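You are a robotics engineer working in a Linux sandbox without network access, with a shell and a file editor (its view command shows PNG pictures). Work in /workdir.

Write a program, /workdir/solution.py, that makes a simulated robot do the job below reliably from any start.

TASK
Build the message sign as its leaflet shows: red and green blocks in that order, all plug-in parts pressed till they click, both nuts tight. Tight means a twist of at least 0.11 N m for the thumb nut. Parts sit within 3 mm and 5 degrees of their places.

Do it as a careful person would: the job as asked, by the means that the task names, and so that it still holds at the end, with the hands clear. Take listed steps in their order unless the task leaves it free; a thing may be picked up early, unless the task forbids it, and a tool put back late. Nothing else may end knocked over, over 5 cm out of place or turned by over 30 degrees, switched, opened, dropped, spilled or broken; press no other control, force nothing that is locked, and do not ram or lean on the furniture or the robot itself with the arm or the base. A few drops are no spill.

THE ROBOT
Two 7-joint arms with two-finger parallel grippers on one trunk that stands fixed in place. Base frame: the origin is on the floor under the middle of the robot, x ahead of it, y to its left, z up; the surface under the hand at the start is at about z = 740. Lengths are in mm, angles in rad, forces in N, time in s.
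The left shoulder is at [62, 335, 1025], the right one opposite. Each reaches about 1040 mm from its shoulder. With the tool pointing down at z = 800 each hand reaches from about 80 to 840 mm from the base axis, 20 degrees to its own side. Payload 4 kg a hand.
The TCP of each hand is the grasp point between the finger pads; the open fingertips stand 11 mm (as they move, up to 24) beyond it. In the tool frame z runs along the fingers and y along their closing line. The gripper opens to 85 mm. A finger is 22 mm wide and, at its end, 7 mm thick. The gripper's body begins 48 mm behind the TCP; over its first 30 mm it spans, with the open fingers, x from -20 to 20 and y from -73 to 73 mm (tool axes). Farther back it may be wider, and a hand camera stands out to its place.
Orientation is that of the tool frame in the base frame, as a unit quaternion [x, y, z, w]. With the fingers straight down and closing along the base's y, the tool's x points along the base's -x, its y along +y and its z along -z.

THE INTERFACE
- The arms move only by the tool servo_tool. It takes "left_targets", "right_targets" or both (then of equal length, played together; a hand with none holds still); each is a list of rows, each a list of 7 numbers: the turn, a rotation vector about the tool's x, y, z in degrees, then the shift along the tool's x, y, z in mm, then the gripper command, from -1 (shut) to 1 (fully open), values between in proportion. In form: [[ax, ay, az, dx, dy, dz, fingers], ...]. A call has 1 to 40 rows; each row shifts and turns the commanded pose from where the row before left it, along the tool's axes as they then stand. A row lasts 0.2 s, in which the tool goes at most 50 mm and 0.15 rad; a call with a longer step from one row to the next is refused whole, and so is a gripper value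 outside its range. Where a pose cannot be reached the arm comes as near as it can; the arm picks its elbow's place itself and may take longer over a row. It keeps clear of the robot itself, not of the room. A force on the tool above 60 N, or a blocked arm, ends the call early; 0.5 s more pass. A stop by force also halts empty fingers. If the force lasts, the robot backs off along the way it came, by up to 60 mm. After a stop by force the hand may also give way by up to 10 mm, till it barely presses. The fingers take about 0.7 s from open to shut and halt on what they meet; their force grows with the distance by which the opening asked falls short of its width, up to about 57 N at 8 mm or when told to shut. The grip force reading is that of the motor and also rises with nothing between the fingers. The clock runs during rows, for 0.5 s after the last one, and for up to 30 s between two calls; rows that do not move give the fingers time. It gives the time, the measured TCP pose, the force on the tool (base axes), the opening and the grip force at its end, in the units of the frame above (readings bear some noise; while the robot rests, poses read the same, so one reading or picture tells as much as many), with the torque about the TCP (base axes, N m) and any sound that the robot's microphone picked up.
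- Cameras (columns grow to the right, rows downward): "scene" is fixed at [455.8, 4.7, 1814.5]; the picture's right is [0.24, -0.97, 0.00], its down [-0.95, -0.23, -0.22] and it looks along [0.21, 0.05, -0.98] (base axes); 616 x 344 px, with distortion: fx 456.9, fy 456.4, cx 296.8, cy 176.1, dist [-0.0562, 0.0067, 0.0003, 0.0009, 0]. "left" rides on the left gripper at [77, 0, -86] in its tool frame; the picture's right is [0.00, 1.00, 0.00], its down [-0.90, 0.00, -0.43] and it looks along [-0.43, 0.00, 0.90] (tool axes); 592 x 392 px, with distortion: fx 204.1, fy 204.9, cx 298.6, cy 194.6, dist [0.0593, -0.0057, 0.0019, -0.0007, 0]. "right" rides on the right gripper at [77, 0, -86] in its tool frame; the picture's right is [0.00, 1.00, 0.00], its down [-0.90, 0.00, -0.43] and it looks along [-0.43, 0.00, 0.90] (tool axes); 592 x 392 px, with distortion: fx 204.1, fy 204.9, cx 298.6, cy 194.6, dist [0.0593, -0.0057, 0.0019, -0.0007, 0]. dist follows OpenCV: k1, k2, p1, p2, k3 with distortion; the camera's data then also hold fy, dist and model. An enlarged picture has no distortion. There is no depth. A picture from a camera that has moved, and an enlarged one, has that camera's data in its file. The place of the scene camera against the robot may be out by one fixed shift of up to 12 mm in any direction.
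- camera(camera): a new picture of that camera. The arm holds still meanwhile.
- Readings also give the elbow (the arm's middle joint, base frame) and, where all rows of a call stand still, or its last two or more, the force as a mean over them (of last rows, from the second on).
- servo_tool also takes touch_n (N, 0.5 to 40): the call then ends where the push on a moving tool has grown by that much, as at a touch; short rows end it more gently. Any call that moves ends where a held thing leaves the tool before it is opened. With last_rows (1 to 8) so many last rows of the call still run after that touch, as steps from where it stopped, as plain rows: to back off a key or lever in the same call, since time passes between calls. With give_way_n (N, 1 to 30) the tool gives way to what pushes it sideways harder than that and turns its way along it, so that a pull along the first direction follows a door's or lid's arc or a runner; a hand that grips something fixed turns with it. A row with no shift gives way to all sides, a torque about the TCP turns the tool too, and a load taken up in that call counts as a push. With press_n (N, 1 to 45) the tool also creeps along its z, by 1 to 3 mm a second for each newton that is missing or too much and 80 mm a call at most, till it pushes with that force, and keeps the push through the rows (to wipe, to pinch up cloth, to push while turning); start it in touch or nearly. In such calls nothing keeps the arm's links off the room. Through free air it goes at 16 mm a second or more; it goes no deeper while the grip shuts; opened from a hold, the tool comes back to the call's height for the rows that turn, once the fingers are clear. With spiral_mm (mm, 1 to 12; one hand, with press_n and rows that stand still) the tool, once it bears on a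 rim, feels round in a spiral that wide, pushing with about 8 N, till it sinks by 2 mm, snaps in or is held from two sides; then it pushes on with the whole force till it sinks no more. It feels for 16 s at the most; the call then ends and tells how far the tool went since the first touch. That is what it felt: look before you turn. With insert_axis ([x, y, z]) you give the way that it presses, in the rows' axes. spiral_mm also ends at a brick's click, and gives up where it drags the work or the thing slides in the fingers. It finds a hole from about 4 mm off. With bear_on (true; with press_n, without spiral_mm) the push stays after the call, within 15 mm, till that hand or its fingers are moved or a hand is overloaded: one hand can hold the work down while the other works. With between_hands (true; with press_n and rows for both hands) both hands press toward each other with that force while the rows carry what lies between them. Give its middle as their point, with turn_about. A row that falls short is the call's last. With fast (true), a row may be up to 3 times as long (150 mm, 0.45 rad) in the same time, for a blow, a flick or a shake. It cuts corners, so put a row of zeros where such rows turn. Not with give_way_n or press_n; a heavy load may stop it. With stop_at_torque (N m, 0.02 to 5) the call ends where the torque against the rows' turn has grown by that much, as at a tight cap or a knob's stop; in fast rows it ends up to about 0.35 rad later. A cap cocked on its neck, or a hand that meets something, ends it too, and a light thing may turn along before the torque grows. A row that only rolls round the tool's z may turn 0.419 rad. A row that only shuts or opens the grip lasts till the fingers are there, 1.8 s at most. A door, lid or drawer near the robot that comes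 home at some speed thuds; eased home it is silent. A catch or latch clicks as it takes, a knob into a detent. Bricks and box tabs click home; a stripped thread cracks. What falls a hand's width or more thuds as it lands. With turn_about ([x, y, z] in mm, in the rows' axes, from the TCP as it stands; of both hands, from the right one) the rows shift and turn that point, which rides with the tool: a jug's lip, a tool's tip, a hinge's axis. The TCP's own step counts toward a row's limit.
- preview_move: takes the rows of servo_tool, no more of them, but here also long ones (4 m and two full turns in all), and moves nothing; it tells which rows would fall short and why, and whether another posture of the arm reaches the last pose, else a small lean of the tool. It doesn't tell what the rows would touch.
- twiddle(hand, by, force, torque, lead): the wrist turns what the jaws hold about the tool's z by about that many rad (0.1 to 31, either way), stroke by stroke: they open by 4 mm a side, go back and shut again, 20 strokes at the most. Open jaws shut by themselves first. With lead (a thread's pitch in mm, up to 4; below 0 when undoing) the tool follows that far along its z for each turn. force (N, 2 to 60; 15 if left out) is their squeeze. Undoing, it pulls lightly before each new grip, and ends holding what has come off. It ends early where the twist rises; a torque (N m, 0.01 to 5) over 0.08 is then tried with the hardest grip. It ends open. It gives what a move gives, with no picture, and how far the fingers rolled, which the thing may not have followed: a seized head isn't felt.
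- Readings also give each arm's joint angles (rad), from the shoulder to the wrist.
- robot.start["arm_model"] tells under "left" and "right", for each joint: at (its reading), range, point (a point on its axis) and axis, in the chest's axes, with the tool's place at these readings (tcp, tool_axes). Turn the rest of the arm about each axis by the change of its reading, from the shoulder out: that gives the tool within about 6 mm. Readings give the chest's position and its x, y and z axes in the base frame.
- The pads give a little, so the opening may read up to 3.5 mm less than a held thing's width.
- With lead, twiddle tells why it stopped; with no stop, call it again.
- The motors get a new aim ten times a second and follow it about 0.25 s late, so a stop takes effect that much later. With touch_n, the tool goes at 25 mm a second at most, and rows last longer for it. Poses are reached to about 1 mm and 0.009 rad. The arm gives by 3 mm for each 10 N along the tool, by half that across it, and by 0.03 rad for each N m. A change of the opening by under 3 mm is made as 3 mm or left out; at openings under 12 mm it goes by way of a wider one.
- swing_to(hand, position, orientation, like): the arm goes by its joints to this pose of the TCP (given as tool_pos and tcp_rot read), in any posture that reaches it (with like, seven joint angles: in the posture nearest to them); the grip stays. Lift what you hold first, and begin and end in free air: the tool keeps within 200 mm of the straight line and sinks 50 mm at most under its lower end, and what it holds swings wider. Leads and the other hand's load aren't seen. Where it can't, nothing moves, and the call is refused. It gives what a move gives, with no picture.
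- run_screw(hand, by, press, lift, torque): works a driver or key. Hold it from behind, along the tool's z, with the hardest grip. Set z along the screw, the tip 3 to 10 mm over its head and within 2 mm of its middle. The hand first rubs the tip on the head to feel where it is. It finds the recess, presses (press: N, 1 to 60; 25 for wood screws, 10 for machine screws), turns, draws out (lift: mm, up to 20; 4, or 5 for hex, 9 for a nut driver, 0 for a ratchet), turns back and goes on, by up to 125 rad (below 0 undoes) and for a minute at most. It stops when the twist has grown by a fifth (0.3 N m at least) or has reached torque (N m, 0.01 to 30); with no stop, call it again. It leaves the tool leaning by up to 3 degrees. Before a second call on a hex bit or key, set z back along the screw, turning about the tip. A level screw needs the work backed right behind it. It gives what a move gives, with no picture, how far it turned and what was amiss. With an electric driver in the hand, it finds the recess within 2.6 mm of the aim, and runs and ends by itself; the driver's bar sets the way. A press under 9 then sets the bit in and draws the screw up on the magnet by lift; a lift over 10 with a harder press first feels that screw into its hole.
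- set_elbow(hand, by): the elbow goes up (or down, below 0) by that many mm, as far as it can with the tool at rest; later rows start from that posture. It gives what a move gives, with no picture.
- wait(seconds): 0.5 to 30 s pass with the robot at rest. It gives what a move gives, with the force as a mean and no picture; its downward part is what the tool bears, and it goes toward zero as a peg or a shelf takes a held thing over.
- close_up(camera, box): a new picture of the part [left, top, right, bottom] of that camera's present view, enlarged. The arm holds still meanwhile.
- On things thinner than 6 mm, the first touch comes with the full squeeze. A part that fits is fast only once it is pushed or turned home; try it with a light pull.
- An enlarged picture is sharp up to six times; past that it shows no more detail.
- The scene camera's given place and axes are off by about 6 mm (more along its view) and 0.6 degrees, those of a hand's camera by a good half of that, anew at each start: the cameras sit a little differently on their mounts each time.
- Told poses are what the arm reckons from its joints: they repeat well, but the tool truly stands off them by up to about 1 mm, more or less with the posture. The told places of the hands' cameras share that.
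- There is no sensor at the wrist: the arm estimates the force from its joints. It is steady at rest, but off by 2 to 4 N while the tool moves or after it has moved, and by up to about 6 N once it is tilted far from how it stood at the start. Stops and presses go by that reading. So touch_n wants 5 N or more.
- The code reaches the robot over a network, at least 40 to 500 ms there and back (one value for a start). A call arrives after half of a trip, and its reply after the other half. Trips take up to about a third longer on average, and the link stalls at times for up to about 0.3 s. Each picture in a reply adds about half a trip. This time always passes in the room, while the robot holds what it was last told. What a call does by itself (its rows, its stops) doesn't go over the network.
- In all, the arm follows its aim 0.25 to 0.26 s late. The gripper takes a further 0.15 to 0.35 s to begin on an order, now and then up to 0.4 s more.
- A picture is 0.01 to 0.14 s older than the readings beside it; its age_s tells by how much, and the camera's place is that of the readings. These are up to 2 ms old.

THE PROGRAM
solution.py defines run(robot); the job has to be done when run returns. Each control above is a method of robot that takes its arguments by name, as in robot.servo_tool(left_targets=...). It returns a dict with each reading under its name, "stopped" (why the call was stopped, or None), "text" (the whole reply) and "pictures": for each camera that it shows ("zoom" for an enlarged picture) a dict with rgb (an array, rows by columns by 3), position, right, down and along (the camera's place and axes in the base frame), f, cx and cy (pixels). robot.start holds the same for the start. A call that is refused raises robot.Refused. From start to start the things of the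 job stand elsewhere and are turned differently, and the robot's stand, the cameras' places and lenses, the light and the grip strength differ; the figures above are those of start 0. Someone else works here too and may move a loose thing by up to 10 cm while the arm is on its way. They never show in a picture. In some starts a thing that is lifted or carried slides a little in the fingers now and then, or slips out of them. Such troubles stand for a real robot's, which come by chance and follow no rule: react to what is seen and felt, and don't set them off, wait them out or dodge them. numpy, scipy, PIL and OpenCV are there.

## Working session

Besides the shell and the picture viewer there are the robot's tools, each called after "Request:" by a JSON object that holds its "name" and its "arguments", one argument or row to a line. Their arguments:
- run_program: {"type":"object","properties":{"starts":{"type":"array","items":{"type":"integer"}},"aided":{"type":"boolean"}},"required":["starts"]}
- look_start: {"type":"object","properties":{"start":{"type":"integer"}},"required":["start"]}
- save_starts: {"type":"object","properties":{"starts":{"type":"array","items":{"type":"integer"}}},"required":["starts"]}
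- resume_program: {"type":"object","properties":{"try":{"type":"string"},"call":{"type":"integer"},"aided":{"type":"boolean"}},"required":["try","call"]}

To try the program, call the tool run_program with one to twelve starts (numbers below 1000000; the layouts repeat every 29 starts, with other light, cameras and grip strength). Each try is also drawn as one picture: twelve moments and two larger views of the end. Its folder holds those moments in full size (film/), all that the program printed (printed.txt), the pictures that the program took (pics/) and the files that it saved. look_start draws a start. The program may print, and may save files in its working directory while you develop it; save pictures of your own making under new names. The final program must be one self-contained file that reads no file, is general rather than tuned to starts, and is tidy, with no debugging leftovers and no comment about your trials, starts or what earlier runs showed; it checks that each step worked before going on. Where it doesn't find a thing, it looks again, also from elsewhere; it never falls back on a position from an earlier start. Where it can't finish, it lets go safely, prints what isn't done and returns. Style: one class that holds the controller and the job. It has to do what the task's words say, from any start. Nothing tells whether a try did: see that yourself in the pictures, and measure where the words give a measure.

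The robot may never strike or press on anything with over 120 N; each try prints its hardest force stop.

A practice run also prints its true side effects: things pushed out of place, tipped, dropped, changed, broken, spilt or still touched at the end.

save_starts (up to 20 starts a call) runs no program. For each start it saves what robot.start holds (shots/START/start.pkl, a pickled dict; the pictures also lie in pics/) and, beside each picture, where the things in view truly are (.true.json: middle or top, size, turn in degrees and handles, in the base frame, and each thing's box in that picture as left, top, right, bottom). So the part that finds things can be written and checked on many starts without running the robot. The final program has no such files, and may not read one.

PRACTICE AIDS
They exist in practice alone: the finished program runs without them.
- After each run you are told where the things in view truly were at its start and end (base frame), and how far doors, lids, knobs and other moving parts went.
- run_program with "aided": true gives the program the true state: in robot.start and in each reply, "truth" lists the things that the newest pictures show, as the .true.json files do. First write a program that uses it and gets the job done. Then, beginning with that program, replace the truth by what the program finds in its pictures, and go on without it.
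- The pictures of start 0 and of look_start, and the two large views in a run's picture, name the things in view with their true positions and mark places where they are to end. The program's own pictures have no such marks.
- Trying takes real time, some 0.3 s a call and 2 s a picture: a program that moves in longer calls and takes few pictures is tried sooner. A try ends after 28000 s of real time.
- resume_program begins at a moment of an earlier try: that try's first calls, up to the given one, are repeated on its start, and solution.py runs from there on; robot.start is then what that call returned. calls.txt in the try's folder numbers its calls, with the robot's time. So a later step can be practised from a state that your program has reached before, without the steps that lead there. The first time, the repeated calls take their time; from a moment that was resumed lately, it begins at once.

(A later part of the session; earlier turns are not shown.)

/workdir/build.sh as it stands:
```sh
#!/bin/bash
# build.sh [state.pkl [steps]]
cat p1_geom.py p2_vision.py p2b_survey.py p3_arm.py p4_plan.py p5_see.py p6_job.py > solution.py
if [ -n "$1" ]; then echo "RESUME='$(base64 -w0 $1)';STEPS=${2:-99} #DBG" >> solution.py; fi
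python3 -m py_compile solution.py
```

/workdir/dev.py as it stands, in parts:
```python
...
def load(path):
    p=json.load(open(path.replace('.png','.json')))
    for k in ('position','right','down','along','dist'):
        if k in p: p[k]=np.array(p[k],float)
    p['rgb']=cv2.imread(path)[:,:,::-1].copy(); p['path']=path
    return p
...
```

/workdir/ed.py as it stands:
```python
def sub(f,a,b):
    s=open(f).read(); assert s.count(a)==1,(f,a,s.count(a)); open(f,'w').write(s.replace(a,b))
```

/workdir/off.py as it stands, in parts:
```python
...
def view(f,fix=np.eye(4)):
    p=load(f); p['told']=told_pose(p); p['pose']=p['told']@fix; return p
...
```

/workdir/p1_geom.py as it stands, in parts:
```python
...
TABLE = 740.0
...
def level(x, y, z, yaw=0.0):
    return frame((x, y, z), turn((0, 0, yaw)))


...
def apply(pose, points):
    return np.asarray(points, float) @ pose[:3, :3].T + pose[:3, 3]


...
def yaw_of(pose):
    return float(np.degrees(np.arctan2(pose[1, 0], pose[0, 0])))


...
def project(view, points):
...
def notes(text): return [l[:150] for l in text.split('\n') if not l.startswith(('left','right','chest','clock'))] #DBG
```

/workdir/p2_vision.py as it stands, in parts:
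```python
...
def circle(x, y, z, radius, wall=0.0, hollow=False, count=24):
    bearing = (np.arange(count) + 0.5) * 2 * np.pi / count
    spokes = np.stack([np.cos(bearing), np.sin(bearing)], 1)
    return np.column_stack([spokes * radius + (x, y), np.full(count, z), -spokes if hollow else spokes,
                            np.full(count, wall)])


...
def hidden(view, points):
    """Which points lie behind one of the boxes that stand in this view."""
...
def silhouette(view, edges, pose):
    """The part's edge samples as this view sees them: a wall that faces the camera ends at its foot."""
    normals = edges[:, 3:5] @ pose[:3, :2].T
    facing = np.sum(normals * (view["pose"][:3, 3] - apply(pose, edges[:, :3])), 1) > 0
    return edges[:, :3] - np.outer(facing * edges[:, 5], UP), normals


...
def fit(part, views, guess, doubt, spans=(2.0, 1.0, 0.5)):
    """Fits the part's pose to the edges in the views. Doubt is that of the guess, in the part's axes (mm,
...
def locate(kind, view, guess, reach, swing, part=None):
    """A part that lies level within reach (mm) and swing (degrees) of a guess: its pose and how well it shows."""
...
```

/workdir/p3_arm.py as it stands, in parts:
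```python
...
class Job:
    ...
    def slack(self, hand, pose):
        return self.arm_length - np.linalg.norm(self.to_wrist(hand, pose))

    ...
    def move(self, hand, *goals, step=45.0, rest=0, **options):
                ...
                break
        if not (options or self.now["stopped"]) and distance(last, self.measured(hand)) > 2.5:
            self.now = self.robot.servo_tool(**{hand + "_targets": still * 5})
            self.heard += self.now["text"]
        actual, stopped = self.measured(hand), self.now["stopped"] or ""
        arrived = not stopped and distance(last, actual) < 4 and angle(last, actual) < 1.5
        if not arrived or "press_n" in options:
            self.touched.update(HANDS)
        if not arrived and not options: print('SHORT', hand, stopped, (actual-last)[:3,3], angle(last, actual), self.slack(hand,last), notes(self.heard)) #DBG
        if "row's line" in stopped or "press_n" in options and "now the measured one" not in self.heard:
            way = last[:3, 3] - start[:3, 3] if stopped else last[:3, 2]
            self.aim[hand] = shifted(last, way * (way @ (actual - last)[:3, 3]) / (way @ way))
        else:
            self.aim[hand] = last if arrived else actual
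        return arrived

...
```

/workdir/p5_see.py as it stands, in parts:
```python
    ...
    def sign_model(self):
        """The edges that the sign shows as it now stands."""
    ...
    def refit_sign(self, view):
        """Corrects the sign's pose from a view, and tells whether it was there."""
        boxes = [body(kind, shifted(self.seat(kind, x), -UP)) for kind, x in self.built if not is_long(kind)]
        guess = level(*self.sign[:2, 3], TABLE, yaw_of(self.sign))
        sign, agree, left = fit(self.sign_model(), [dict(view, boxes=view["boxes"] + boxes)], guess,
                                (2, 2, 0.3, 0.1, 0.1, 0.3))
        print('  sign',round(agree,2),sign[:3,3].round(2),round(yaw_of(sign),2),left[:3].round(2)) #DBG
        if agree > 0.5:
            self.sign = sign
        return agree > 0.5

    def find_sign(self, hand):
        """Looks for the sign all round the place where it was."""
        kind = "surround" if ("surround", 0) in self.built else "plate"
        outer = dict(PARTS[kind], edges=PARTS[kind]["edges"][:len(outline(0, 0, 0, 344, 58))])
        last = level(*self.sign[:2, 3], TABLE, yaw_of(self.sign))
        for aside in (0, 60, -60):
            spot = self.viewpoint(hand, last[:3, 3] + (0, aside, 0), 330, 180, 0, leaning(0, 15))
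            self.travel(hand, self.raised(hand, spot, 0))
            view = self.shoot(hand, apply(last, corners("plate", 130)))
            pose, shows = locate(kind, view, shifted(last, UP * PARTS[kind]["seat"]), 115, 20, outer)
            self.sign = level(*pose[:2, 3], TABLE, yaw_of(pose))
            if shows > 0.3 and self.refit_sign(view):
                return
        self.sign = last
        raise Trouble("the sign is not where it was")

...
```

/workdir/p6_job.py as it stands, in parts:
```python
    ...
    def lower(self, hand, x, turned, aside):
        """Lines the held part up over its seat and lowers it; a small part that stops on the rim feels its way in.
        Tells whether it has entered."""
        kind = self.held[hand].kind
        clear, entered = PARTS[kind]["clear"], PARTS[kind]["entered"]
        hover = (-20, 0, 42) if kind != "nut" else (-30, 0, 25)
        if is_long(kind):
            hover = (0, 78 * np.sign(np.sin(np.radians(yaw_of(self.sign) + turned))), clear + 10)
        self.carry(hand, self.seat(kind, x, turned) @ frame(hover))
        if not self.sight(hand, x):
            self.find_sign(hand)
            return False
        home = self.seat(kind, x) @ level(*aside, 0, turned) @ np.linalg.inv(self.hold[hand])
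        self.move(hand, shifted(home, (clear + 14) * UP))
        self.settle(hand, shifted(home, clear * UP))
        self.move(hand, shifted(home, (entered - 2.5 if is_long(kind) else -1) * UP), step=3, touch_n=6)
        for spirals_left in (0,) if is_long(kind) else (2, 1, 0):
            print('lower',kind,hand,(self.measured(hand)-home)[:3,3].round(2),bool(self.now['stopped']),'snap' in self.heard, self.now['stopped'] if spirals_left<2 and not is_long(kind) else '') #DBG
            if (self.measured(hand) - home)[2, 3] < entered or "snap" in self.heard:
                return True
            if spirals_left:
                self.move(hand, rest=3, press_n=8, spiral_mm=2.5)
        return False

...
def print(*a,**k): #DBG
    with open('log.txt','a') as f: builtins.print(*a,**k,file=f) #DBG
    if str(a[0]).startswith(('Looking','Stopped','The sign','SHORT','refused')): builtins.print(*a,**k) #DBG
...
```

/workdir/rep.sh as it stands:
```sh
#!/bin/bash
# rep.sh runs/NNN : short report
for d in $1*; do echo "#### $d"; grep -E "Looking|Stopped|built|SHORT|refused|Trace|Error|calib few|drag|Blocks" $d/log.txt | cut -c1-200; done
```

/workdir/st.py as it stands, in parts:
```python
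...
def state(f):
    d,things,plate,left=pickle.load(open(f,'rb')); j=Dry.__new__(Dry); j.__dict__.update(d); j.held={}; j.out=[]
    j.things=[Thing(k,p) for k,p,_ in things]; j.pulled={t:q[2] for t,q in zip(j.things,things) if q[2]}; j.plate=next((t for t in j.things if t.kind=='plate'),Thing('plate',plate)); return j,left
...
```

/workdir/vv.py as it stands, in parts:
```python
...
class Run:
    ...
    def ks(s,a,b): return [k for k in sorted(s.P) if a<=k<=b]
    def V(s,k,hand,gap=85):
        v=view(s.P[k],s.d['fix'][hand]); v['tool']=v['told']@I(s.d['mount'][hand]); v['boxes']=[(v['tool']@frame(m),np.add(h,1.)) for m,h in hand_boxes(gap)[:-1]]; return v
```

```bash
cd /workdir && grep -n -A400 "== step nut -158" runs/032_start33/log.txt | grep -v -E "held|sign|locate surround" | cut -c1-260 | head -60; cat runs/032_start33/printed.txt | cut -c1-300 | head -40; sed -n 536,575p runs/032_start33/calls.txt | cut -c1-200
```

```text
175:== step nut -158 t 1076 call 536
176-  locate nut 0.83 0.81 [ 669.2 -485.5  739.9] 0.0
177-  locate nut 0.84 0.73 [ 669.1 -485.7  739.9] 0.0
178-pick nut right 10.0 0 [-0.   0.2 -0.5] None
179-  taken 0.81 [ 1.03  0.19 -0.03] [-0.01  0.01 -0.  ]
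185-Looking again: the thumb nut slipped.
186-stock [('rest', 524, 106, 93), ('rest', 795, -362, 99), ('rest', 803, 104, 98), ('nut', 542, -172, 0), ('holder', 690, -421, 0)]
187-  locate nut 0.85 0.92 [ 541.8 -172.   739.9] 0.0
188-  locate nut 0.81 0.91 [ 542.3 -172.4  740. ] 0.0
189-pick nut right 10.0 0 [ 0.2 -0.3 -0. ] None
190-  taken 0.84 [ 0.98  0.05 -0.02] [0. 0. 0.]
215-Looking again: the thumb nut does not go in.
216-stock [('rest', 524, 106, 93), ('rest', 795, -362, 99), ('rest', 803, 104, 98), ('nut', 542, -174, 0), ('holder', 690, -421, 0)]
217-  locate nut 0.83 0.92 [ 540.8 -172.4  739.9] 0.0
218-  locate nut 0.82 0.95 [ 541.6 -172.9  740. ] 0.0
219-pick nut right 10.0 0 [ 0.1 -0.1  0.2] None
220-  taken 0.79 [ 0.81  0.1  -0.02] [-0.01  0.   -0.  ]
245-Looking again: the thumb nut does not go in.
246-stock [('rest', 524, 106, 93), ('rest', 795, -362, 99), ('rest', 803, 104, 98), ('nut', 540, -174, 0), ('holder', 690, -421, 0)]
247-  locate nut 0.83 0.89 [ 539.8 -173.3  739.9] 0.0
248-  locate nut 0.81 0.92 [ 540.3 -173.5  740. ] 0.0
249-pick nut right 10.0 0 [ 0.1  0.6 -0.2] None
250-  taken 0.79 [ 1.2   0.1  -0.02] [-0.  0. -0.]
268-Looking again: the thumb nut slipped.
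269-stock [('rest', 524, 106, 93), ('rest', 795, -362, 99), ('rest', 803, 104, 98), ('nut', 532, -102, 0), ('holder', 690, -421, 0)]
270-  locate nut 0.83 0.91 [ 531.6 -101.8  739.9] 0.0
271-  locate nut 0.83 0.88 [ 531.9 -101.8  739.9] 0.0
272-pick nut right 10.0 0 [ 0.4  0.1 -0. ] None
273-  taken 0.79 [ 1.05  0.16 -0.02] [-0.01  0.01 -0.  ]
291-Stopped: the thumb nut slipped. Not done: thumb nut.
SHORT right  [-1.9   3.45 -1.1 ] 0.10597384533592356 106.66000002265184 []
SHORT right  [ 2.58 -4.34 -0.64] 0.9200759120677808 65.9009059670899 []
SHORT right  [-2.31  2.87  1.57] 1.1713677011636872 67.27531528446934 []
SHORT right  [-2.45  6.07 -0.98] 1.1519253805824987 76.24008840296051 []
SHORT right  [ 3.73 -5.39  0.47] 2.0148333673851124 65.8102171715152 []
SHORT right  [-0.88  0.11 -0.07] 1.580561123872121 64.86653266063979 []
SHORT right stopped in row 6 (right hand): the held thing left the tool; the commanded pose is now the measured one [  8.65 -14.44  -8.94] 2.7497155995649494 240.99916867685903 ['heard: thud', 'stopped in row 6 (right hand): the held thing left the tool; the commanded pose is now the measured one']
Looking again: the thumb nut slipped.
Looking again: the thumb nut does not go in.
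Looking again: the thumb nut does not go in.
SHORT right stopped in row 4 (right hand): the held thing left the tool; the commanded pose is now the measured one [ 0.14  0.2  -2.88] 0.24404436750565678 231.19401389356955 ['heard: thud', 'stopped in row 4 (right hand): the held thing left the tool; the commanded pose is now the measured one']
Looking again: the thumb nut slipped.
SHORT right stopped in row 5 (right hand): the held thing left the tool; the commanded pose is now the measured one [-26.92  42.91  31.27] 7.868069432065827 154.82196382741142 ['heard: thud', 'stopped in row 5 (right hand): the held thing left the tool; the commanded pose is now the measured one']
Stopped: the thumb nut slipped. Not done: thumb nut.
536 1076.1 s close_up
537 1080.8 s servo_tool
538 1081.0 s close_up
539 1084.0 s servo_tool
540 1085.1 s servo_tool
541 1085.3 s close_up
542 1086.5 s servo_tool
543 1088.2 s servo_tool
544 1089.8 s servo_tool
545 1090.0 s close_up
546 1091.2 s servo_tool
547 1092.3 s servo_tool
548 1094.2 s servo_tool
549 1095.2 s servo_tool
550 1095.4 s close_up
551 1096.4 s servo_tool
552 1098.3 s servo_tool
553 1099.5 s swing_to
554 1099.8 s close_up
555 1105.5 s servo_tool
556 1107.5 s servo_tool
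557 1108.4 s servo_tool
558 1110.3 s servo_tool
559 1111.2 s servo_tool
560 1115.9 s servo_tool
561 1116.1 s close_up
562 1118.5 s servo_tool
563 1118.7 s close_up
564 1120.3 s servo_tool
565 1120.6 s close_up
566 1122.0 s servo_tool
567 1122.2 s close_up
568 1126.2 s servo_tool
569 1129.3 s swing_to
570 1131.9 s servo_tool
571 1133.7 s swing_to
572 1133.9 s close_up
573 1135.5 s servo_tool
574 1135.7 s close_up
575 1137.3 s servo_tool
```

```bash
cd /workdir && ls runs/032_start33/pics | tail -n 130 | head -30; cat pic.py; cat vv.py; grep -h "  sign " runs/03[0-9]*/log.txt | awk '{print $2}' | sort -n | uniq -c | head -70
```

```text
661_zoom.json
661_zoom.png
665_zoom.json
665_zoom.png
668_zoom.json
668_zoom.png
673_zoom.json
673_zoom.png
676_zoom.json
676_zoom.png
680_zoom.json
680_zoom.png
682_zoom.json
682_zoom.png
693_zoom.json
693_zoom.png
695_zoom.json
695_zoom.png
697_zoom.json
697_zoom.png
699_zoom.json
699_zoom.png
704_zoom.json
704_zoom.png
706_zoom.json
706_zoom.png
708_zoom.json
708_zoom.png
711_zoom.json
711_zoom.png
import glob,sys
def pics(run):
    calls=[int(l.split()[0]) for l in open(run+'/calls.txt') if 'close_up' in l]
    fs=sorted(glob.glob(run+'/pics/*zoom.png'),key=lambda f:int(f.split('/')[-1].split('_')[0]))
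    return dict(zip(calls,fs)) if len(calls)==len(fs) else (print('MISMATCH',len(calls),len(fs)),dict(zip(calls[::-1],fs[::-1])))[1]
if __name__=='__main__':
    from mont import mont
    P=pics(sys.argv[1]); a,b=int(sys.argv[2]),int(sys.argv[3]); ks=sorted(k for k in P if a<=k<=b); print(ks)
    n=int(sys.argv[4]) if sys.argv[4:] else 3
    mont([P[k] for k in ks],'tmp/m.png',n,1290//n)
import sys,pickle; sys.path.insert(0,'/workdir')
exec(open('/workdir/off.py').read())
from pic import pics
I=np.linalg.inv
class Run:
    def __init__(s,r):
        s.r='runs/'+r; s.P=pics(s.r); s.d=pickle.load(open(sorted(glob.glob(s.r+'/state_*.pkl'))[0],'rb'))[0]
    def ks(s,a,b): return [k for k in sorted(s.P) if a<=k<=b]
    def V(s,k,hand,gap=85):
        v=view(s.P[k],s.d['fix'][hand]); v['tool']=v['told']@I(s.d['mount'][hand]); v['boxes']=[(v['tool']@frame(m),np.add(h,1.)) for m,h in hand_boxes(gap)[:-1]]; return v
      1 0.34
      8 0.45
     12 0.46
      5 0.65
     15 0.66
      1 0.67
      2 0.76
      6 0.77
      1 0.78
      3 0.8
      2 0.81
      3 0.82
      5 0.83
      1 0.84
      2 0.85
      1 0.86
      2 0.87
      2 0.88
      3 0.89
      3 0.9
      2 0.91
      1 0.92
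      4 0.93
      4 0.94
     10 0.95
      3 0.96
      6 0.97
      5 0.98
     45 0.99
     74 1.0
```

```bash
cd /workdir && python3 pic.py runs/032_start33 554 576 3; grep -n -B1 "  sign " runs/032_start33/log.txt | cut -c1-140 | sed -n 28,50p
```

```text
[554, 561, 563, 565, 567, 572, 574, 576]
115-  held 1.0 [ 0.14  0.12 -0.35] [-0.04  0.2  -0.02] [1.0, 1.0, 0.8, 0.54]
116:  sign 0.95 [ 649.88 -109.4   739.99] 90.32 [0.23 0.61 0.29]
--
128-  held 0.92 [ 0.11 -0.09 -0.15] [-0.03  0.14  0.02] [0.92, 0.91, 0.75, 0.51]
129:  sign 1.0 [ 649.46 -109.4   739.95] 90.35 [0.19 0.29 0.28]
--
146-  held 0.76 [-0.08 -0.01  0.12] [ 0.   -0.04 -0.04] [0.76, 0.57, 0.35, 0.23]
147:  sign 1.0 [ 650.   -110.03  739.97] 90.38 [0.2  0.28 0.29]
--
166-  held 0.64 [-0.    0.02 -0.18] [-0.01  0.01 -0.  ] [0.64, 0.62, 0.0, 0.0]
167:  sign 0.86 [ 650.06 -109.45  739.99] 90.33 [0.27 0.7  0.29]
--
180-  held 0.63 [-0.01  0.08 -0.08] [-0.02  0.01  0.  ] [0.63, 0.61, 0.0, 0.0]
181:  sign 0.34 [ 650.36 -109.17  739.99] 90.3 [0.22 1.03 0.3 ]
--
183-  locate surround 0.34 0.36 [648.2 -98.4 748. ] 89.71
184:  sign 0.66 [648.32 -98.39 740.01] 89.67 [1.73 0.2  0.3 ]
--
191-  held 0.76 [-0.01  0.06 -0.12] [-0.02  0.01 -0.  ] [0.76, 0.75, 0.0, 0.0]
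192:  sign 0.45 [648.13 -98.37 740.  ] 89.61 [1.99 0.29 0.27]
193-  locate surround 0.35 0.34 [ 648.4 -102.4  748. ] 89.71
194:  sign 0.66 [ 648.37 -102.4   740.01] 89.66 [2.   0.18 0.29]
195-  held 0.74 [-0.01  0.03 -0.13] [-0.01  0.01 -0.  ] [0.74, 0.7, 0.0, 0.0]
```

View /workdir/tmp/m.png

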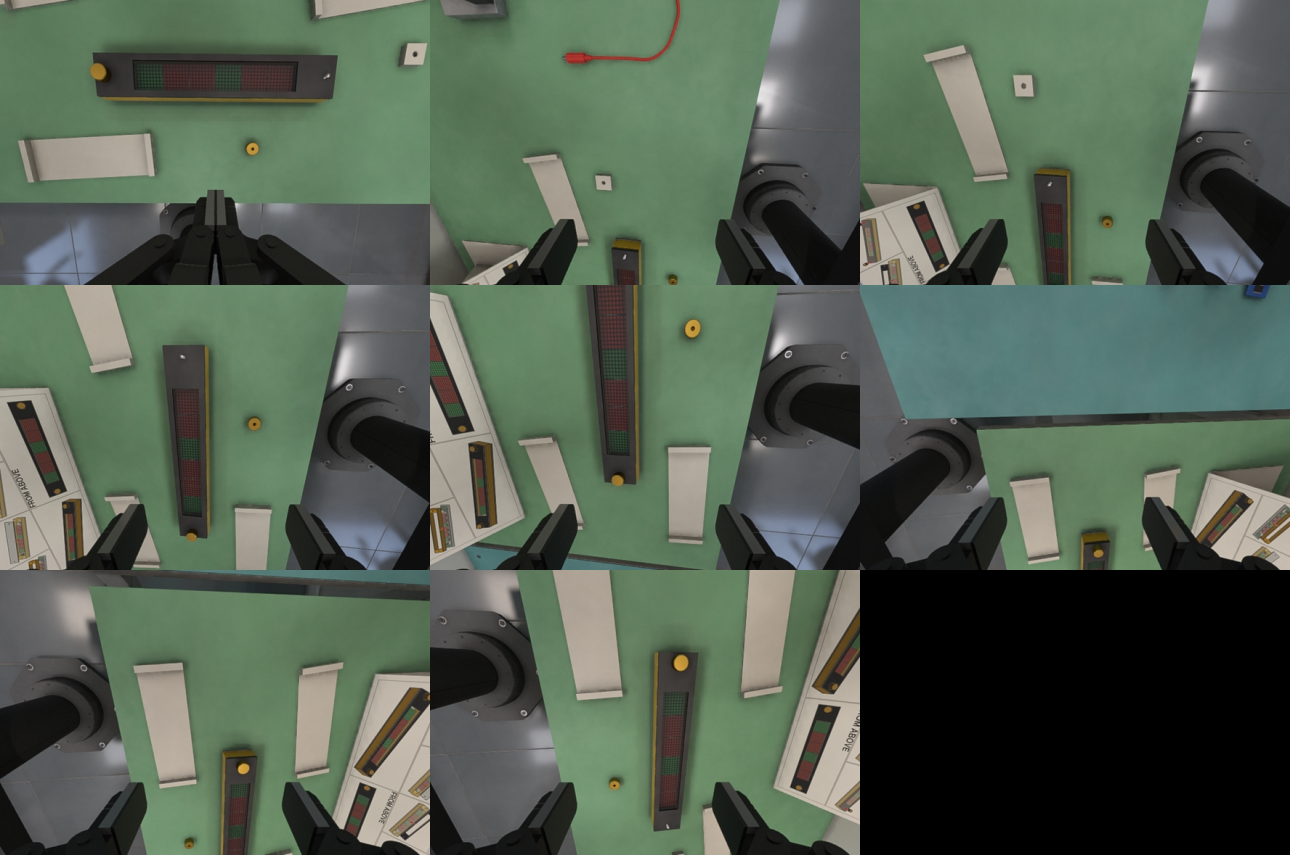

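```bash
cd /workdir && cat off.py st.py; cat > tmp/a1.py <<'E'
from vv import *
import st
r=Run('032_start33')
print(r.ks(536,620))
j=st.state('runs/032_start33/state_536.pkl')
j=j[0] if isinstance(j,tuple) else j
v=r.V(550,'right',20)
m=j.sign_model()
guess=level(*j.sign[:2,3],TABLE,yaw_of(j.sign))
print(guess[:3,3],yaw_of(guess))
img=cv2.resize(v['rgb'][...,::-1].copy(),None,fx=2,fy=2,interpolation=cv2.INTER_CUBIC)
loc,n=silhouette(v,m['edges'],guess)
P=apply(guess,loc); h=hidden(v,P)
for p,hh in zip(project(v,P),h): cv2.circle(img,(int(p[0]*2+.5),int(p[1]*2+.5)),1,(0,0,255) if not hh else (255,0,0),-1)
cv2.imwrite('tmp/m.png',img); print(img.shape)
E
PYTHONPATH=. python3 tmp/a1.py
```

```text
exec(open('/workdir/p1_geom.py').read()+open('/workdir/p2_vision.py').read()+open('/workdir/p2b_survey.py').read())
import glob,json,time
from dev import load,grid as gridim,edges as edges1d
from mont import mont
np.set_printoptions(suppress=True,precision=2,linewidth=170)
def view(f,fix=np.eye(4)):
    p=load(f); p['told']=told_pose(p); p['pose']=p['told']@fix; return p
def show(p): return np.r_[p[:3,3],yaw_and_lean(p@frame((0,0,0),DOWN))[0],yaw_and_lean(p@frame((0,0,0),DOWN))[1]]
def draw(v,part,pose):
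    im=np.ascontiguousarray(v['rgb'][:,:,::-1]).copy()
    l,n=silhouette(v,part["edges"],pose)
    for x,y in project(v,apply(pose,l)):
        if 0<=x<im.shape[1]-1 and 0<=y<im.shape[0]-1: im[int(round(y)),int(round(x))]=(255,0,255)
    return im
def ortho(v,pose,w,h,res):
    X=np.arange(-w/2,w/2+1e-6,res);Y=np.arange(h/2,-h/2-1e-6,-res)
    P=apply(pose,np.dstack([*np.meshgrid(X,Y),np.zeros((len(Y),len(X)))]))
    return sample(v,v['rgb'],P)[0]
import pickle
def boxed(v,hand,fix=np.eye(4),gap=85):
    st=pickle.load(open('/workdir/shots/0/start.pkl','rb'))
    mount=np.linalg.inv(frame(st[hand+'_tool_pos'],Rotation.from_quat(st[hand+'_tcp_rot']).as_matrix()))@told_pose(st['pictures'][hand])
    v['tool']=v['told']@np.linalg.inv(mount); v['pose']=v['told']@fix
    v['boxes']=[(v['tool']@frame(m),np.add(h,1.)) for m,h in hand_boxes(gap)[:-1]]; return v
# load a saved state as a dry Job
__name__='x'
exec(open('/workdir/tmp/plan.py').read())
def state(f):
    d,things,plate,left=pickle.load(open(f,'rb')); j=Dry.__new__(Dry); j.__dict__.update(d); j.held={}; j.out=[]
    j.things=[Thing(k,p) for k,p,_ in things]; j.pulled={t:q[2] for t,q in zip(j.things,things) if q[2]}; j.plate=next((t for t in j.things if t.kind=='plate'),Thing('plate',plate)); return j,left
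def plot(j,name='tmp/m.png'):
    im=np.full((720,1300,3),255,np.uint8); P=lambda p:(int(600-p[1]),int(1060-p[0]))
    for x in range(400,1001,100): cv2.line(im,P((x,600)),P((x,-700)),(220,220,220)); cv2.putText(im,str(x),P((x,595)),0,.5,(0,0,0))
    for y in range(-600,501,100): cv2.line(im,P((340,y)),P((1060,y)),(220,220,220)); cv2.putText(im,str(y),P((350,y)),0,.5,(0,0,0))
    for h in HANDS: cv2.circle(im,P(j.shoulder[h]),int(np.sqrt((j.arm_length-20)**2-50**2)),(0,0,255),1)
    for t in j.things+([Thing('plate',j.sign)] if j.sign is not None else []):
        c=apply(t.pose,corners(t.kind)[[0,2,6,4]]); cv2.polylines(im,[np.array([P(p) for p in c])],True,(0,0,0),1)
        if t.kind!='rest': cv2.putText(im,t.kind[:5],P(t.pose[:2,3]),0,.5,(200,0,0),1)
    for p in j.unknown: cv2.circle(im,P(p),2,(0,150,0) if 745<p[2]<751 else (0,0,200) if p[2]>751 else (200,200,200),-1)
    cv2.imwrite(name,im)Traceback (most recent call last):
  File "/workdir/tmp/a1.py", line 1, in <module>
    from vv import *
  File "/workdir/vv.py", line 2, in <module>
    exec(open('/workdir/off.py').read())
    ~~~~^^^^^^^^^^^^^^^^^^^^^^^^^^^^^^^^
  File "<string>", line 1, in <module>
  File "<string>", line 4, in <module>
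ModuleNotFoundError: No module named 'cv2'
```

View /workdir/tmp/m.png

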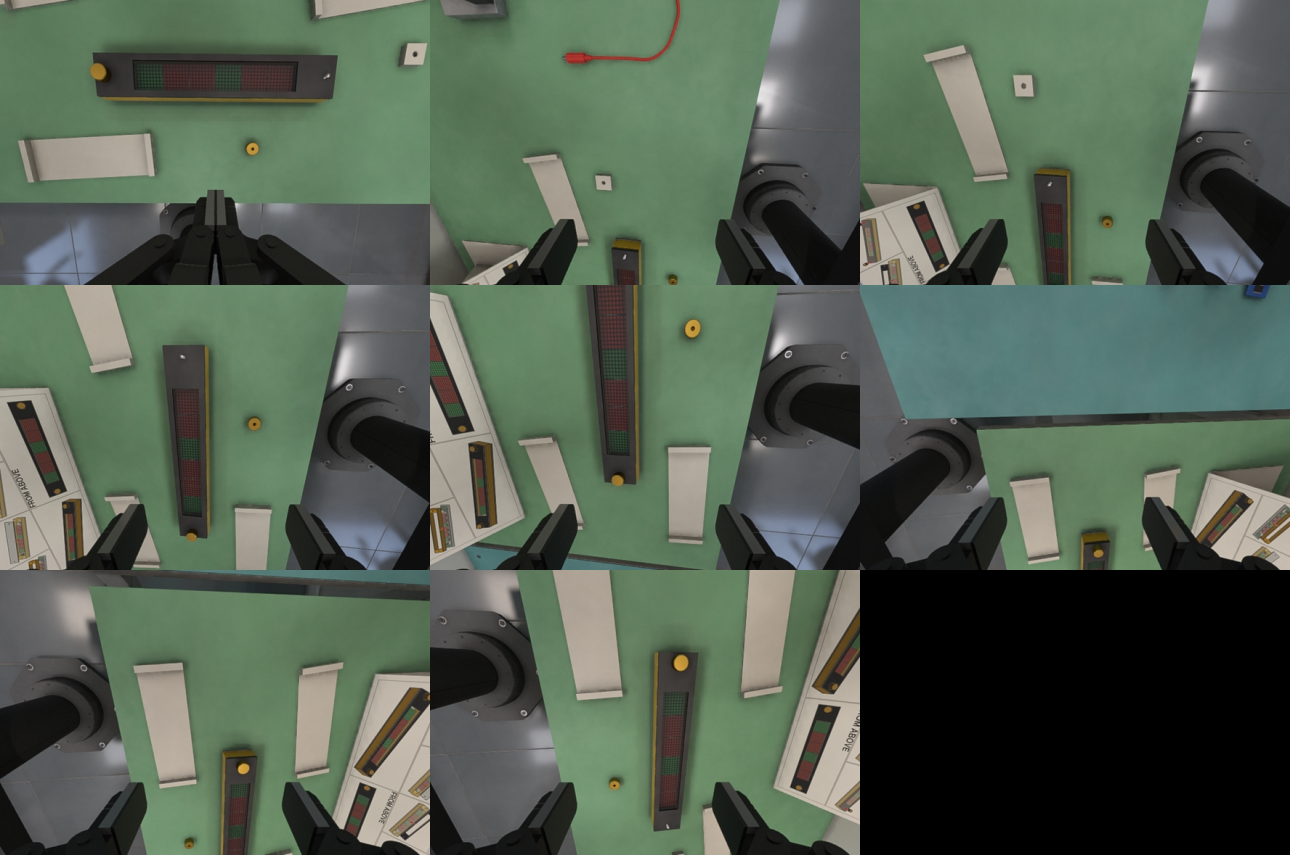

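```bash
cd /workdir && cat > px <<'E'
#!/bin/bash
cd /workdir; PYTHONPATH=/workdir:$PYTHONPATH python3 "$@"
E
chmod +x px; ./px tmp/a1.py
```

```text
[536, 538, 541, 545, 550, 554, 561, 563, 565, 567, 572, 574, 576, 578, 584, 588, 593, 596, 600, 603, 607, 610, 614, 617]
[ 650. -110.  740.] 90.32930443075081
(786, 1184, 3)
```

View /workdir/tmp/m.png

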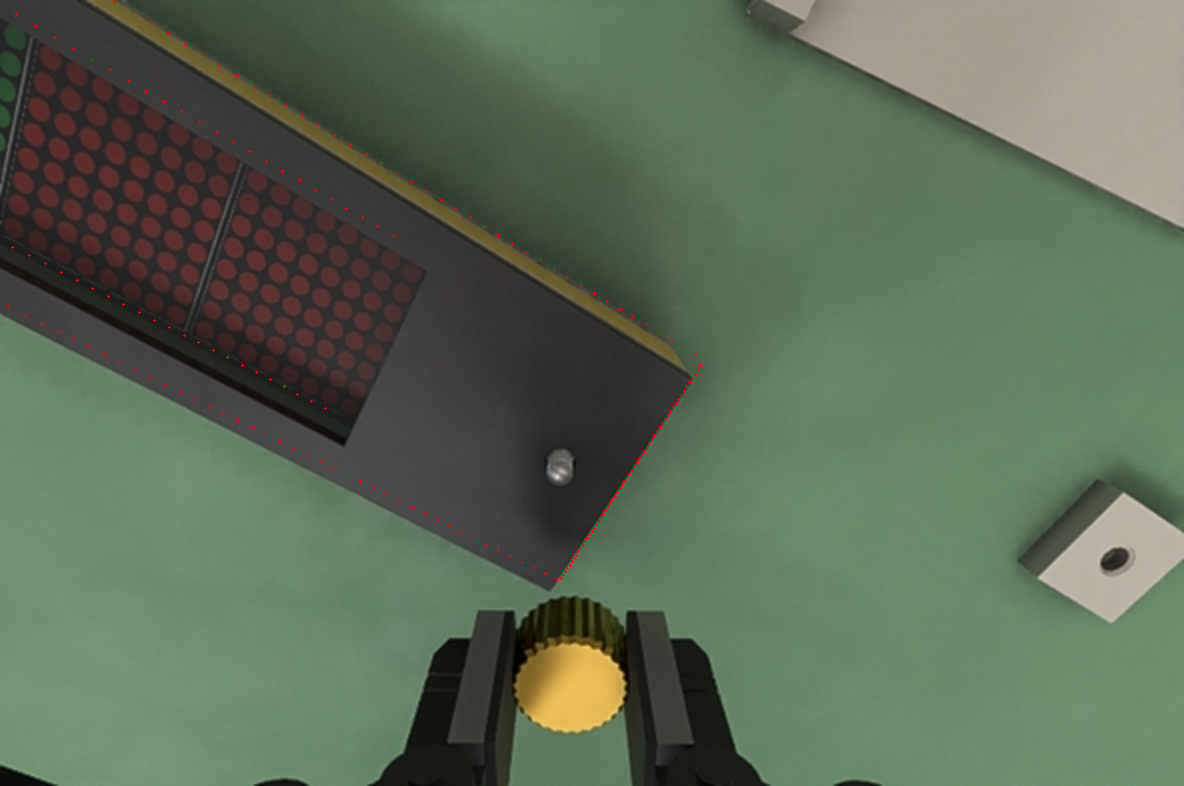

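```bash
cd /workdir && for d in runs/0*; do f=$d/log.txt; [ -f $f ] || f=$d/printed.txt; n=$(grep -c "^pick" $f 2>/dev/null); s=$(grep -c "left the tool" $f 2>/dev/null); [ "${n:-0}" -gt 5 ] && echo "$d picks $n slips $s $(grep -h 'Looking again' $f | sed 's/Looking again: the//' | tr '\n' '|' | cut -c1-150)"; done; grep -h -B3 "SHORT.*left the tool" runs/0*/log.txt runs/0[0-2]*/printed.txt | cut -c1-200 | head -50
```

```text
runs/011_start0 picks 11 slips 1 
runs/012_start0 picks 11 slips 0 
runs/016_start6 picks 15 slips 2  green block is not where it was seen.| red block does not go in.| green block slipped.| controller card does not go in.| controller card does not go 
runs/020_start6 picks 10 slips 0  controller card does not go in.| controller card does not go in.| controller card does not go in.| controller card does not go in.|
runs/025_start1 picks 15 slips 0 
runs/025_start2 picks 20 slips 0  bezel does not go in.| bezel does not go in.| thumb nut does not get tight.| thumb nut does not get tight.| thumb nut is not where it was seen.|Looki
runs/027_start0 picks 17 slips 0 
runs/027_start3 picks 17 slips 0 
runs/029_start10 picks 15 slips 0  fingers missed the red block.|re is no room to work.|re is no room to work.|re is no room to work.|re is no room to work.|
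runs/029_start21 picks 23 slips 0  fingers missed the red block.| fingers missed the red block.| fingers missed the red block.| fingers missed the red block.| fingers missed the red bl
runs/029_start22 picks 30 slips 0  fingers missed the green block.| red block does not go in.| red block does not go in.| fingers missed the green block.| red block does not go in.| re
runs/029_start28 picks 23 slips 1  fingers missed the red block.| surround slipped.| fingers missed the thumb nut.|
runs/031_start10 picks 17 slips 0 
runs/031_start12 picks 19 slips 0 
runs/031_start15 picks 18 slips 0 
runs/031_start27 picks 19 slips 0 
runs/031_start28 picks 22 slips 0 
runs/032_start33 picks 21 slips 3  thumb nut slipped.| thumb nut does not go in.| thumb nut does not go in.| thumb nut slipped.|
runs/032_start36 picks 17 slips 0 
runs/032_start37 picks 17 slips 0 
runs/032_start43 picks 15 slips 0 
runs/032_start52 picks 18 slips 0  fingers missed the red block.|
runs/032_start53 picks 17 slips 1  thumb nut slipped.|
runs/032_start54 picks 19 slips 0 
runs/032_start55 picks 18 slips 0 
  locate surround 0.92 0.76 [ 579.3 -114.5  739.7] 89.81
pick surround left 9.2 0 [ 0.1 -0.2 -0.2] None
  taken 1.0 [-0.04  0.4  -0.  ] [0.   0.04 0.15]
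SHORT left stopped in row 2 (left hand): the held thing left the tool; the commanded pose is now the measured one [0.19 0.38 0.62] 0.3072878334133832 77.82547669814937 ['stopped in row 2 (left hand): 
--
  taken 0.81 [ 1.03  0.19 -0.03] [-0.01  0.01 -0.  ]
  held 0.63 [-0.01  0.08 -0.08] [-0.02  0.01  0.  ] [0.63, 0.61, 0.0, 0.0]
  sign 0.34 [ 650.36 -109.17  739.99] 90.3 [0.22 1.03 0.3 ]
SHORT right stopped in row 6 (right hand): the held thing left the tool; the commanded pose is now the measured one [  8.65 -14.44  -8.94] 2.7497155995649494 240.99916867685903 ['heard: thud', 'stoppe
--
  sign 0.46 [ 648.5  -101.56  740.01] 89.61 [2.   0.29 0.27]
  locate surround 0.35 0.34 [ 648.4 -101.5  748. ] 89.71
  sign 0.65 [ 648.38 -101.55  740.02] 89.65 [1.99 0.19 0.3 ]
SHORT right stopped in row 4 (right hand): the held thing left the tool; the commanded pose is now the measured one [ 0.14  0.2  -2.88] 0.24404436750565678 231.19401389356955 ['heard: thud', 'stopped 
--
  sign 0.45 [ 648.3  -101.36  739.99] 89.62 [2.   0.29 0.27]
  locate surround 0.35 0.34 [ 648.6 -101.3  748. ] 89.7
  sign 0.67 [ 648.61 -101.3   740.02] 89.65 [2.   0.19 0.3 ]
SHORT right stopped in row 5 (right hand): the held thing left the tool; the commanded pose is now the measured one [-26.92  42.91  31.27] 7.868069432065827 154.82196382741142 ['heard: thud', 'stopped
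--
  locate nut 0.81 0.88 [ 487.4 -338.2  740. ] -0.0
pick nut right 10.0 0 [ 0.3 -0.1  0.2] None
  taken 0.85 [ 1.04 -0.19 -0.02] [0.01 0.01 0.  ]
SHORT right stopped in row 2 (right hand): the held thing left the tool; the commanded pose is now the measured one [ 0.09 -0.16  0.15] 0.2820516718789796 291.5784213839363 ['stopped in row 2 (right h
--
 CHECK surround 0.72 [ 0.74  0.45 -0.16] [-0.31 -0.15 -0.02] [0.52 0.18 0.26 0.28 0.25 0.13]
  locate window 0.78 0.97 [790.3 253.8 753.9] 79.97
pick window None 0.0
SHORT left stopped in row 2 (left hand): the held thing left the tool; the commanded pose is now the measured one 1.540029639553588 0.2477391147246573
--
  label [0.92 0.26]
  locate green 0.81 1.0 [ 496.5 -401.7  740.1] -59.11
pick green right 9.7 0 [-0.1  0.  -0.2] None
SHORT right stopped in row 8 (right hand): the held thing left the tool; the commanded pose is now the measured one [ -28.99 -165.73    0.18] 98.127677687654 198.8546773977905 ['stopped in row 8 (righ
--
   settle [0.09 0.37 0.01] [0.1  0.37 0.14]
   settle [-0.71  0.17 -0.09] [-0.13  0.11  0.06]
lower card right 10.21 [0.5 0.3 0.3] [-0.31  0.67] [] False
SHORT right stopped in row 1 (right hand): the held thing left the tool; the commanded pose is now the measured one [-0.39  0.29 -0.89] 0.3408503570029947 218.07451819995526 ['stopped in row 1 (right 
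--
Looking again: the fingers missed the red block.
SHORT left stopped in row 2 (left hand): the held thing left the tool; the commanded pose is now the measured one [0.19 0.38 0.62] 0.3072878334133832 77.82547669814937 ['stopped in row 2 (left hand): 
```

```bash
cd /workdir && sed -n 1,30p runs/032_start33/log.txt | cut -c1-230; grep -c "^SHORT" runs/03*/log.txt; ./px - <<'E'
import pickle
for s in (4,):
    st=pickle.load(open(f'shots/{s}/start.pkl','rb'))
    print(st['right_joint angles'],st['arm_model']['right']['range'])
E
```

```text
stock [('surround', 532, -314, 90), ('plate', 646, -106, 99), ('board', 522, 109, 93), ('rest', 522, 109, 93), ('bezel', 794, -358, 99), ('rest', 794, -358, 99), ('window', 802, 106, 99), ('rest', 802, 106, 99), ('red', 690, 116, 
Blocks from left to right: green, red, red, green, red, red
stock [('surround', 532, -314, 90), ('plate', 646, -106, 99), ('board', 522, 109, 93), ('rest', 522, 109, 93), ('bezel', 794, -358, 99), ('rest', 794, -358, 99), ('window', 802, 106, 99), ('rest', 802, 106, 99), ('red', 690, 116, 
calib right 8 [   0.36   -2.18    0.12    0.02   -0.12   -0.03  623.3  -330.18   28.75] 0.75 0.25
calib left 8 [  0.33   2.14  -2.77   0.12   0.42   0.26 606.72 199.71   2.37] 0.34 0.14
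stock [('surround', 532, -316, 90), ('plate', 649, -108, 99), ('board', 524, 106, 93), ('rest', 524, 106, 93), ('bezel', 794, -361, 99), ('rest', 794, -361, 99), ('window', 804, 104, 98), ('rest', 804, 104, 98), ('red', 694, 116, 
== step plate 0 t 147 call 62
  locate plate 0.76 0.97 [ 648.6 -108.1  739.8] 99.23
  locate plate 0.78 1.0 [ 648.  -108.6  739.9] 99.19
pick plate left 8.9 0 [-0.6 -0.5  0.5] None
  taken 1.0 [ 0.13  0.01 -0.01] [ 0.    0.05 -0.07]
  locate plate 0.77 0.98 [ 648.8 -108.5  739.6] 90.18
== step board 0 t 198 call 82
  locate board 0.88 0.97 [524.4 107.  754. ] 93.12
  locate board 0.81 0.88 [524.4 107.  754. ] -86.89
  locate board 0.9 0.99 [524.2 106.6 754. ] 93.11
pick board right 9.4 0 [ 0.1 -0.  -0.5] None
  taken 1.0 [ 0.71 -0.01  0.  ] [ 0.   -0.01  0.26]
  held 0.98 [0.06 0.05 0.16] [-0.02 -0.08 -0.03] [0.98, 0.93, 0.71, 0.24]
  sign 0.99 [ 648.99 -109.34  739.99] 90.17 [0.23 0.69 0.3 ]
lower board right [0.19 0.37 0.68] False False 
  CHECK board 0.99 [ 0.08 -0.68  0.14] [ 0.47 -0.1   0.14]
== step green 96 t 238 call 106
  locate green 0.76 1.0 [607.  199.7 740.5] 2.33
  label [0.31 1.  ]
  locate green 0.82 1.0 [606.9 199.5 740.7] -177.64
pick green left 9.9 0 [-0.6 -0.7 -0. ] None
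  taken 1.0 [ 0.52 -0.33  0.13] [-0.2   0.07 -0.25]
  held 1.0 [0.08 0.05 0.12] [-0.08  0.    0.03] [1.0, 1.0, 0.56, 0.55]
  sign 1.0 [ 648.61 -109.27  740.05] 90.19 [0.21 0.19 0.27]
runs/030_start22/log.txt:0
runs/031_start10/log.txt:0
runs/031_start12/log.txt:0
runs/031_start15/log.txt:0
runs/031_start26/log.txt:0
runs/031_start27/log.txt:0
runs/031_start28/log.txt:0
runs/032_start33/log.txt:8
runs/032_start36/log.txt:0
runs/032_start37/log.txt:0
runs/032_start43/log.txt:0
runs/032_start52/log.txt:0
runs/032_start53/log.txt:1
runs/032_start54/log.txt:0
runs/032_start55/log.txt:0
[0.476, 0.745, 1.152, 1.344, -0.674, 1.468, -2.51] [[-3.05433, 3.05433], [-2.19911, 2.19911], [-3.05433, 3.05433], [0.03491, 2.53073], [-3.05433, 3.05433], [-2.04204, 2.04204], [-3.05433, 3.05433]]
```

```bash
cd /workdir && grep -n -B4 -A2 "^SHORT right  " runs/032_start33/log.txt | cut -c1-130 | head -60; ./rep.sh runs/032_start33 | cut -c1-250 | tail -8
```

```text
145-  taken 0.81 [0.3  0.13 0.  ] [ 0.    0.   -0.01]
146-  held 0.76 [-0.08 -0.01  0.12] [ 0.   -0.04 -0.04] [0.76, 0.57, 0.35, 0.23]
147-  sign 1.0 [ 650.   -110.03  739.97] 90.38 [0.2  0.28 0.29]
148-   settle [1.11 0.09 0.41] [ 0.05  0.   -0.03]
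149:SHORT right  [ 2.58 -4.34 -0.64] 0.9200759120677808 65.9009059670899 []
150:SHORT right  [-2.31  2.87  1.57] 1.1713677011636872 67.27531528446934 []
151-   settle [-2.29  2.89  1.61] [-0.36  0.25 -1.08]
152:SHORT right  [-2.45  6.07 -0.98] 1.1519253805824987 76.24008840296051 []
153-   settle [0.21 0.99 1.31] [-0.52  0.08 -0.03]
154:SHORT right  [ 3.73 -5.39  0.47] 2.0148333673851124 65.8102171715152 []
155-lower bezel right [-1.09  1.29  4.31] False False 
156:SHORT right  [-0.88  0.11 -0.07] 1.580561123872121 64.86653266063979 []
157-  CHECK bezel 0.87 [1.23 1.38 0.35] [-0.04 -0.11 -0.76]
158-== step nut 158 t 844 call 501
SHORT right stopped in row 6 (right hand): the held thing left the tool; the commanded pose is now the measured one [  8.65 -14.44  -8.94] 2.7497155995649494 240.99916867685903 ['heard: thud', 'stoppe
Looking again: the thumb nut slipped.
Looking again: the thumb nut does not go in.
Looking again: the thumb nut does not go in.
SHORT right stopped in row 4 (right hand): the held thing left the tool; the commanded pose is now the measured one [ 0.14  0.2  -2.88] 0.24404436750565678 231.19401389356955 ['heard: thud', 'stopped 
Looking again: the thumb nut slipped.
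SHORT right stopped in row 5 (right hand): the held thing left the tool; the commanded pose is now the measured one [-26.92  42.91  31.27] 7.868069432065827 154.82196382741142 ['heard: thud', 'stopped
Stopped: the thumb nut slipped. Not done: thumb nut.
```

```bash
cd /workdir && cat > tmp/a2.py <<'E'
from vv import *
import st
r=Run('032_start33')
j,left=st.state('runs/032_start33/state_536.pkl')
v=r.V(550,'right',20)
m=j.sign_model()
guess=level(*j.sign[:2,3],TABLE,yaw_of(j.sign))
for doubt,spans in (((2,2,.3,.1,.1,.3),(2,1,.5)),((5,5,.3,.1,.1,1),(6,3,1.5,.5)),((5,5,.3,.1,.1,1),(4,2,1,.5))):
    p,a,l=fit(m,[v],guess,doubt,spans); print(round(a,2),p[:3,3],yaw_of(p),l,apply(p,(-158,0,0)))
for k in (554,596,603):
    v=r.V(k,'right',20)
    for off in ((0,0,0),(60,-70,10),(-50,80,-15)):
        g=level(guess[0,3]+off[0],guess[1,3]+off[1],TABLE+35,yaw_of(guess)+off[2])
        p,s=locate('bezel',v,g,115,20)
E
./px tmp/a2.py
```

```text
0.34 [ 650. -109.  740.] 90.30295259478585 [0. 1. 0. 0. 0. 0.] [ 651. -267.  740.]
0.76 [ 648. -109.  740.] 89.62478377181985 [0. 0. 0. 0. 0. 0.] [ 647. -267.  740.]
0.76 [ 648. -109.  740.] 89.62537365202144 [0. 0. 0. 0. 0. 0.] [ 647. -267.  740.]
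  locate bezel 0.51 0.82 [ 648. -108.  775.] 89.66
  locate bezel 0.51 0.82 [ 648. -108.  775.] 89.65
  locate bezel 0.49 0.82 [ 648. -108.  775.] 89.66
  locate bezel 0.52 0.83 [ 648. -109.  775.] 89.65
  locate bezel 0.52 0.83 [ 648. -109.  775.] 89.65
  locate bezel 0.5 0.83 [ 648. -109.  775.] 89.65
  locate bezel 0.51 0.83 [ 648. -109.  775.] 89.66
  locate bezel 0.52 0.83 [ 648. -109.  775.] 89.66
  locate bezel 0.5 0.83 [ 648. -109.  775.] 89.66
```

```bash
cd /workdir && ./px - <<'E'
from ed import sub
sub('p5_see.py','''        guess = level(*self.sign[:2, 3], TABLE, yaw_of(self.sign))
        sign, agree, left = fit(self.sign_model(), [dict(view, boxes=view["boxes"] + boxes)], guess,
                                (2, 2, 0.3, 0.1, 0.1, 0.3))
''','''        guess, views = level(*self.sign[:2, 3], TABLE, yaw_of(self.sign)), [dict(view, boxes=view["boxes"] + boxes)]
        near = fit(self.sign_model(), views, guess, (2, 2, 0.3, 0.1, 0.1, 0.3))
        far = fit(self.sign_model(), views, guess, (5, 5, 0.3, 0.1, 0.1, 1), spans=(5, 2.5, 1, 0.5))
        sign, agree, left = far if far[1] > near[1] + 0.1 else near
''')
sub('p5_see.py','''        kind = "surround" if ("surround", 0) in self.built else "plate"
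''','''        kind = next((kind for kind in ("bezel", "surround") if (kind, 0) in self.built), "plate")
''')
sub('p3_arm.py',"self.slack(hand,last), notes(self.heard)) #DBG","round(self.slack(hand,last)), self.now[hand+'_joint angles'], self.now[hand+'_elbow'], self.now[hand+'_ft_force'], notes(self.heard)) #DBG")
sub('p6_job.py',"print('lower',kind,hand,","print('lower',kind,hand,np.round(self.now[hand+'_joint angles'],2),")
E
./build.sh runs/032_start33/state_447.pkl 3; grep -n "== step" runs/032_start33/log.txt | tail -5
```

```text
110:  press 20 False 18.3;  press 32 True 31.9;== step surround 0 t 662 call 383
119:== step window 0 t 698 call 408
134:== step bezel 0 t 760 call 447
158:== step nut 158 t 844 call 501
175:== step nut -158 t 1076 call 536
```

Request:
{"name": "resume_program", "arguments": {
  "try": "032_start33",
  "call": 447
}}

```text
start 33: the program ran to its end; ended at 1272 s after 109 calls; force stops 0; side effects: none; picture: runs/033_start33/film.png
truly, at the start (base frame, mm): sign back plate middle [649.0, -109.0, 764.0], turned -81.0 degrees; driver board middle [525.0, 106.0, 758.0], turned -87.0 degrees; sign surround middle [530.0, -315.0, 752.0], turned -90.0 degrees; sign window middle [805.0, 104.0, 755.0], turned -82.0 degrees; sign bezel middle [796.0, -359.0, 756.0], turned -81.0 degrees; green dot matrix block middle [607.0, 199.0, 747.0], turned -178.0 degrees; red dot matrix block middle [608.0, 112.0, 747.0], turned -109.0 degrees; red dot matrix block middle [627.0, -430.0, 747.0], turned -156.0 degrees; green dot matrix block middle [623.0, -330.0, 747.0], turned -61.0 degrees; red dot matrix block middle [695.0, 115.0, 747.0], turned -108.0 degrees; red dot matrix block middle [683.0, 215.0, 747.0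], turned -76.0 degrees; controller card middle [570.0, -582.0, 747.0], turned 7.0 degrees; buzzer middle [499.0, -523.0, 748.0], turned 157.0 degrees; thumb nut middle [471.0, -434.0, 747.0], turned -83.0 degrees; thumb nut middle [669.0, -485.0, 747.0], turned -71.0 degrees; parts rest middle [525.0, 106.0, 747.0], turned -87.0 degrees
truly, at the end (base frame, mm): sign back plate middle [650.0, -110.0, 764.0], turned -90.0 degrees; driver board middle [651.0, -110.0, 756.0], turned -90.0 degrees; sign surround middle [650.0, -110.0, 760.0], turned -90.0 degrees; sign window middle [650.0, -110.0, 773.0], turned -90.0 degrees; sign bezel middle [650.0, -110.0, 777.0], turned -90.0 degrees; green dot matrix block middle [650.0, -13.0, 762.0], turned 90.0 degrees; red dot matrix block middle [650.0, -52.0, 762.0], turned -90.0 degrees; red dot matrix block middle [650.0, -90.0, 762.0], turned -90.0 degrees; green dot matrix block middle [651.0, -129.0, 762.0], turned 90.0 degrees; red dot matrix block middle [651.0, -168.0, 762.0], turned -90.0 degrees; red dot matrix block middle [651.0, -207.0, 762.0], turned -90.0 degrees; buzzer middle [650.0, 22.0, 762.0], turned -81.0 degrees; thumb nut middle [649.0, 48.0, 787.0], turned -45.0 degrees; thumb nut middle [651.0, -268.0, 787.0], turned -50.0 degrees; power lead middle [619.0, -675.0, 743.0]; power supply middle [652.0, 650.0, 754.0], turned -93.0 degrees
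The sign is built.
```

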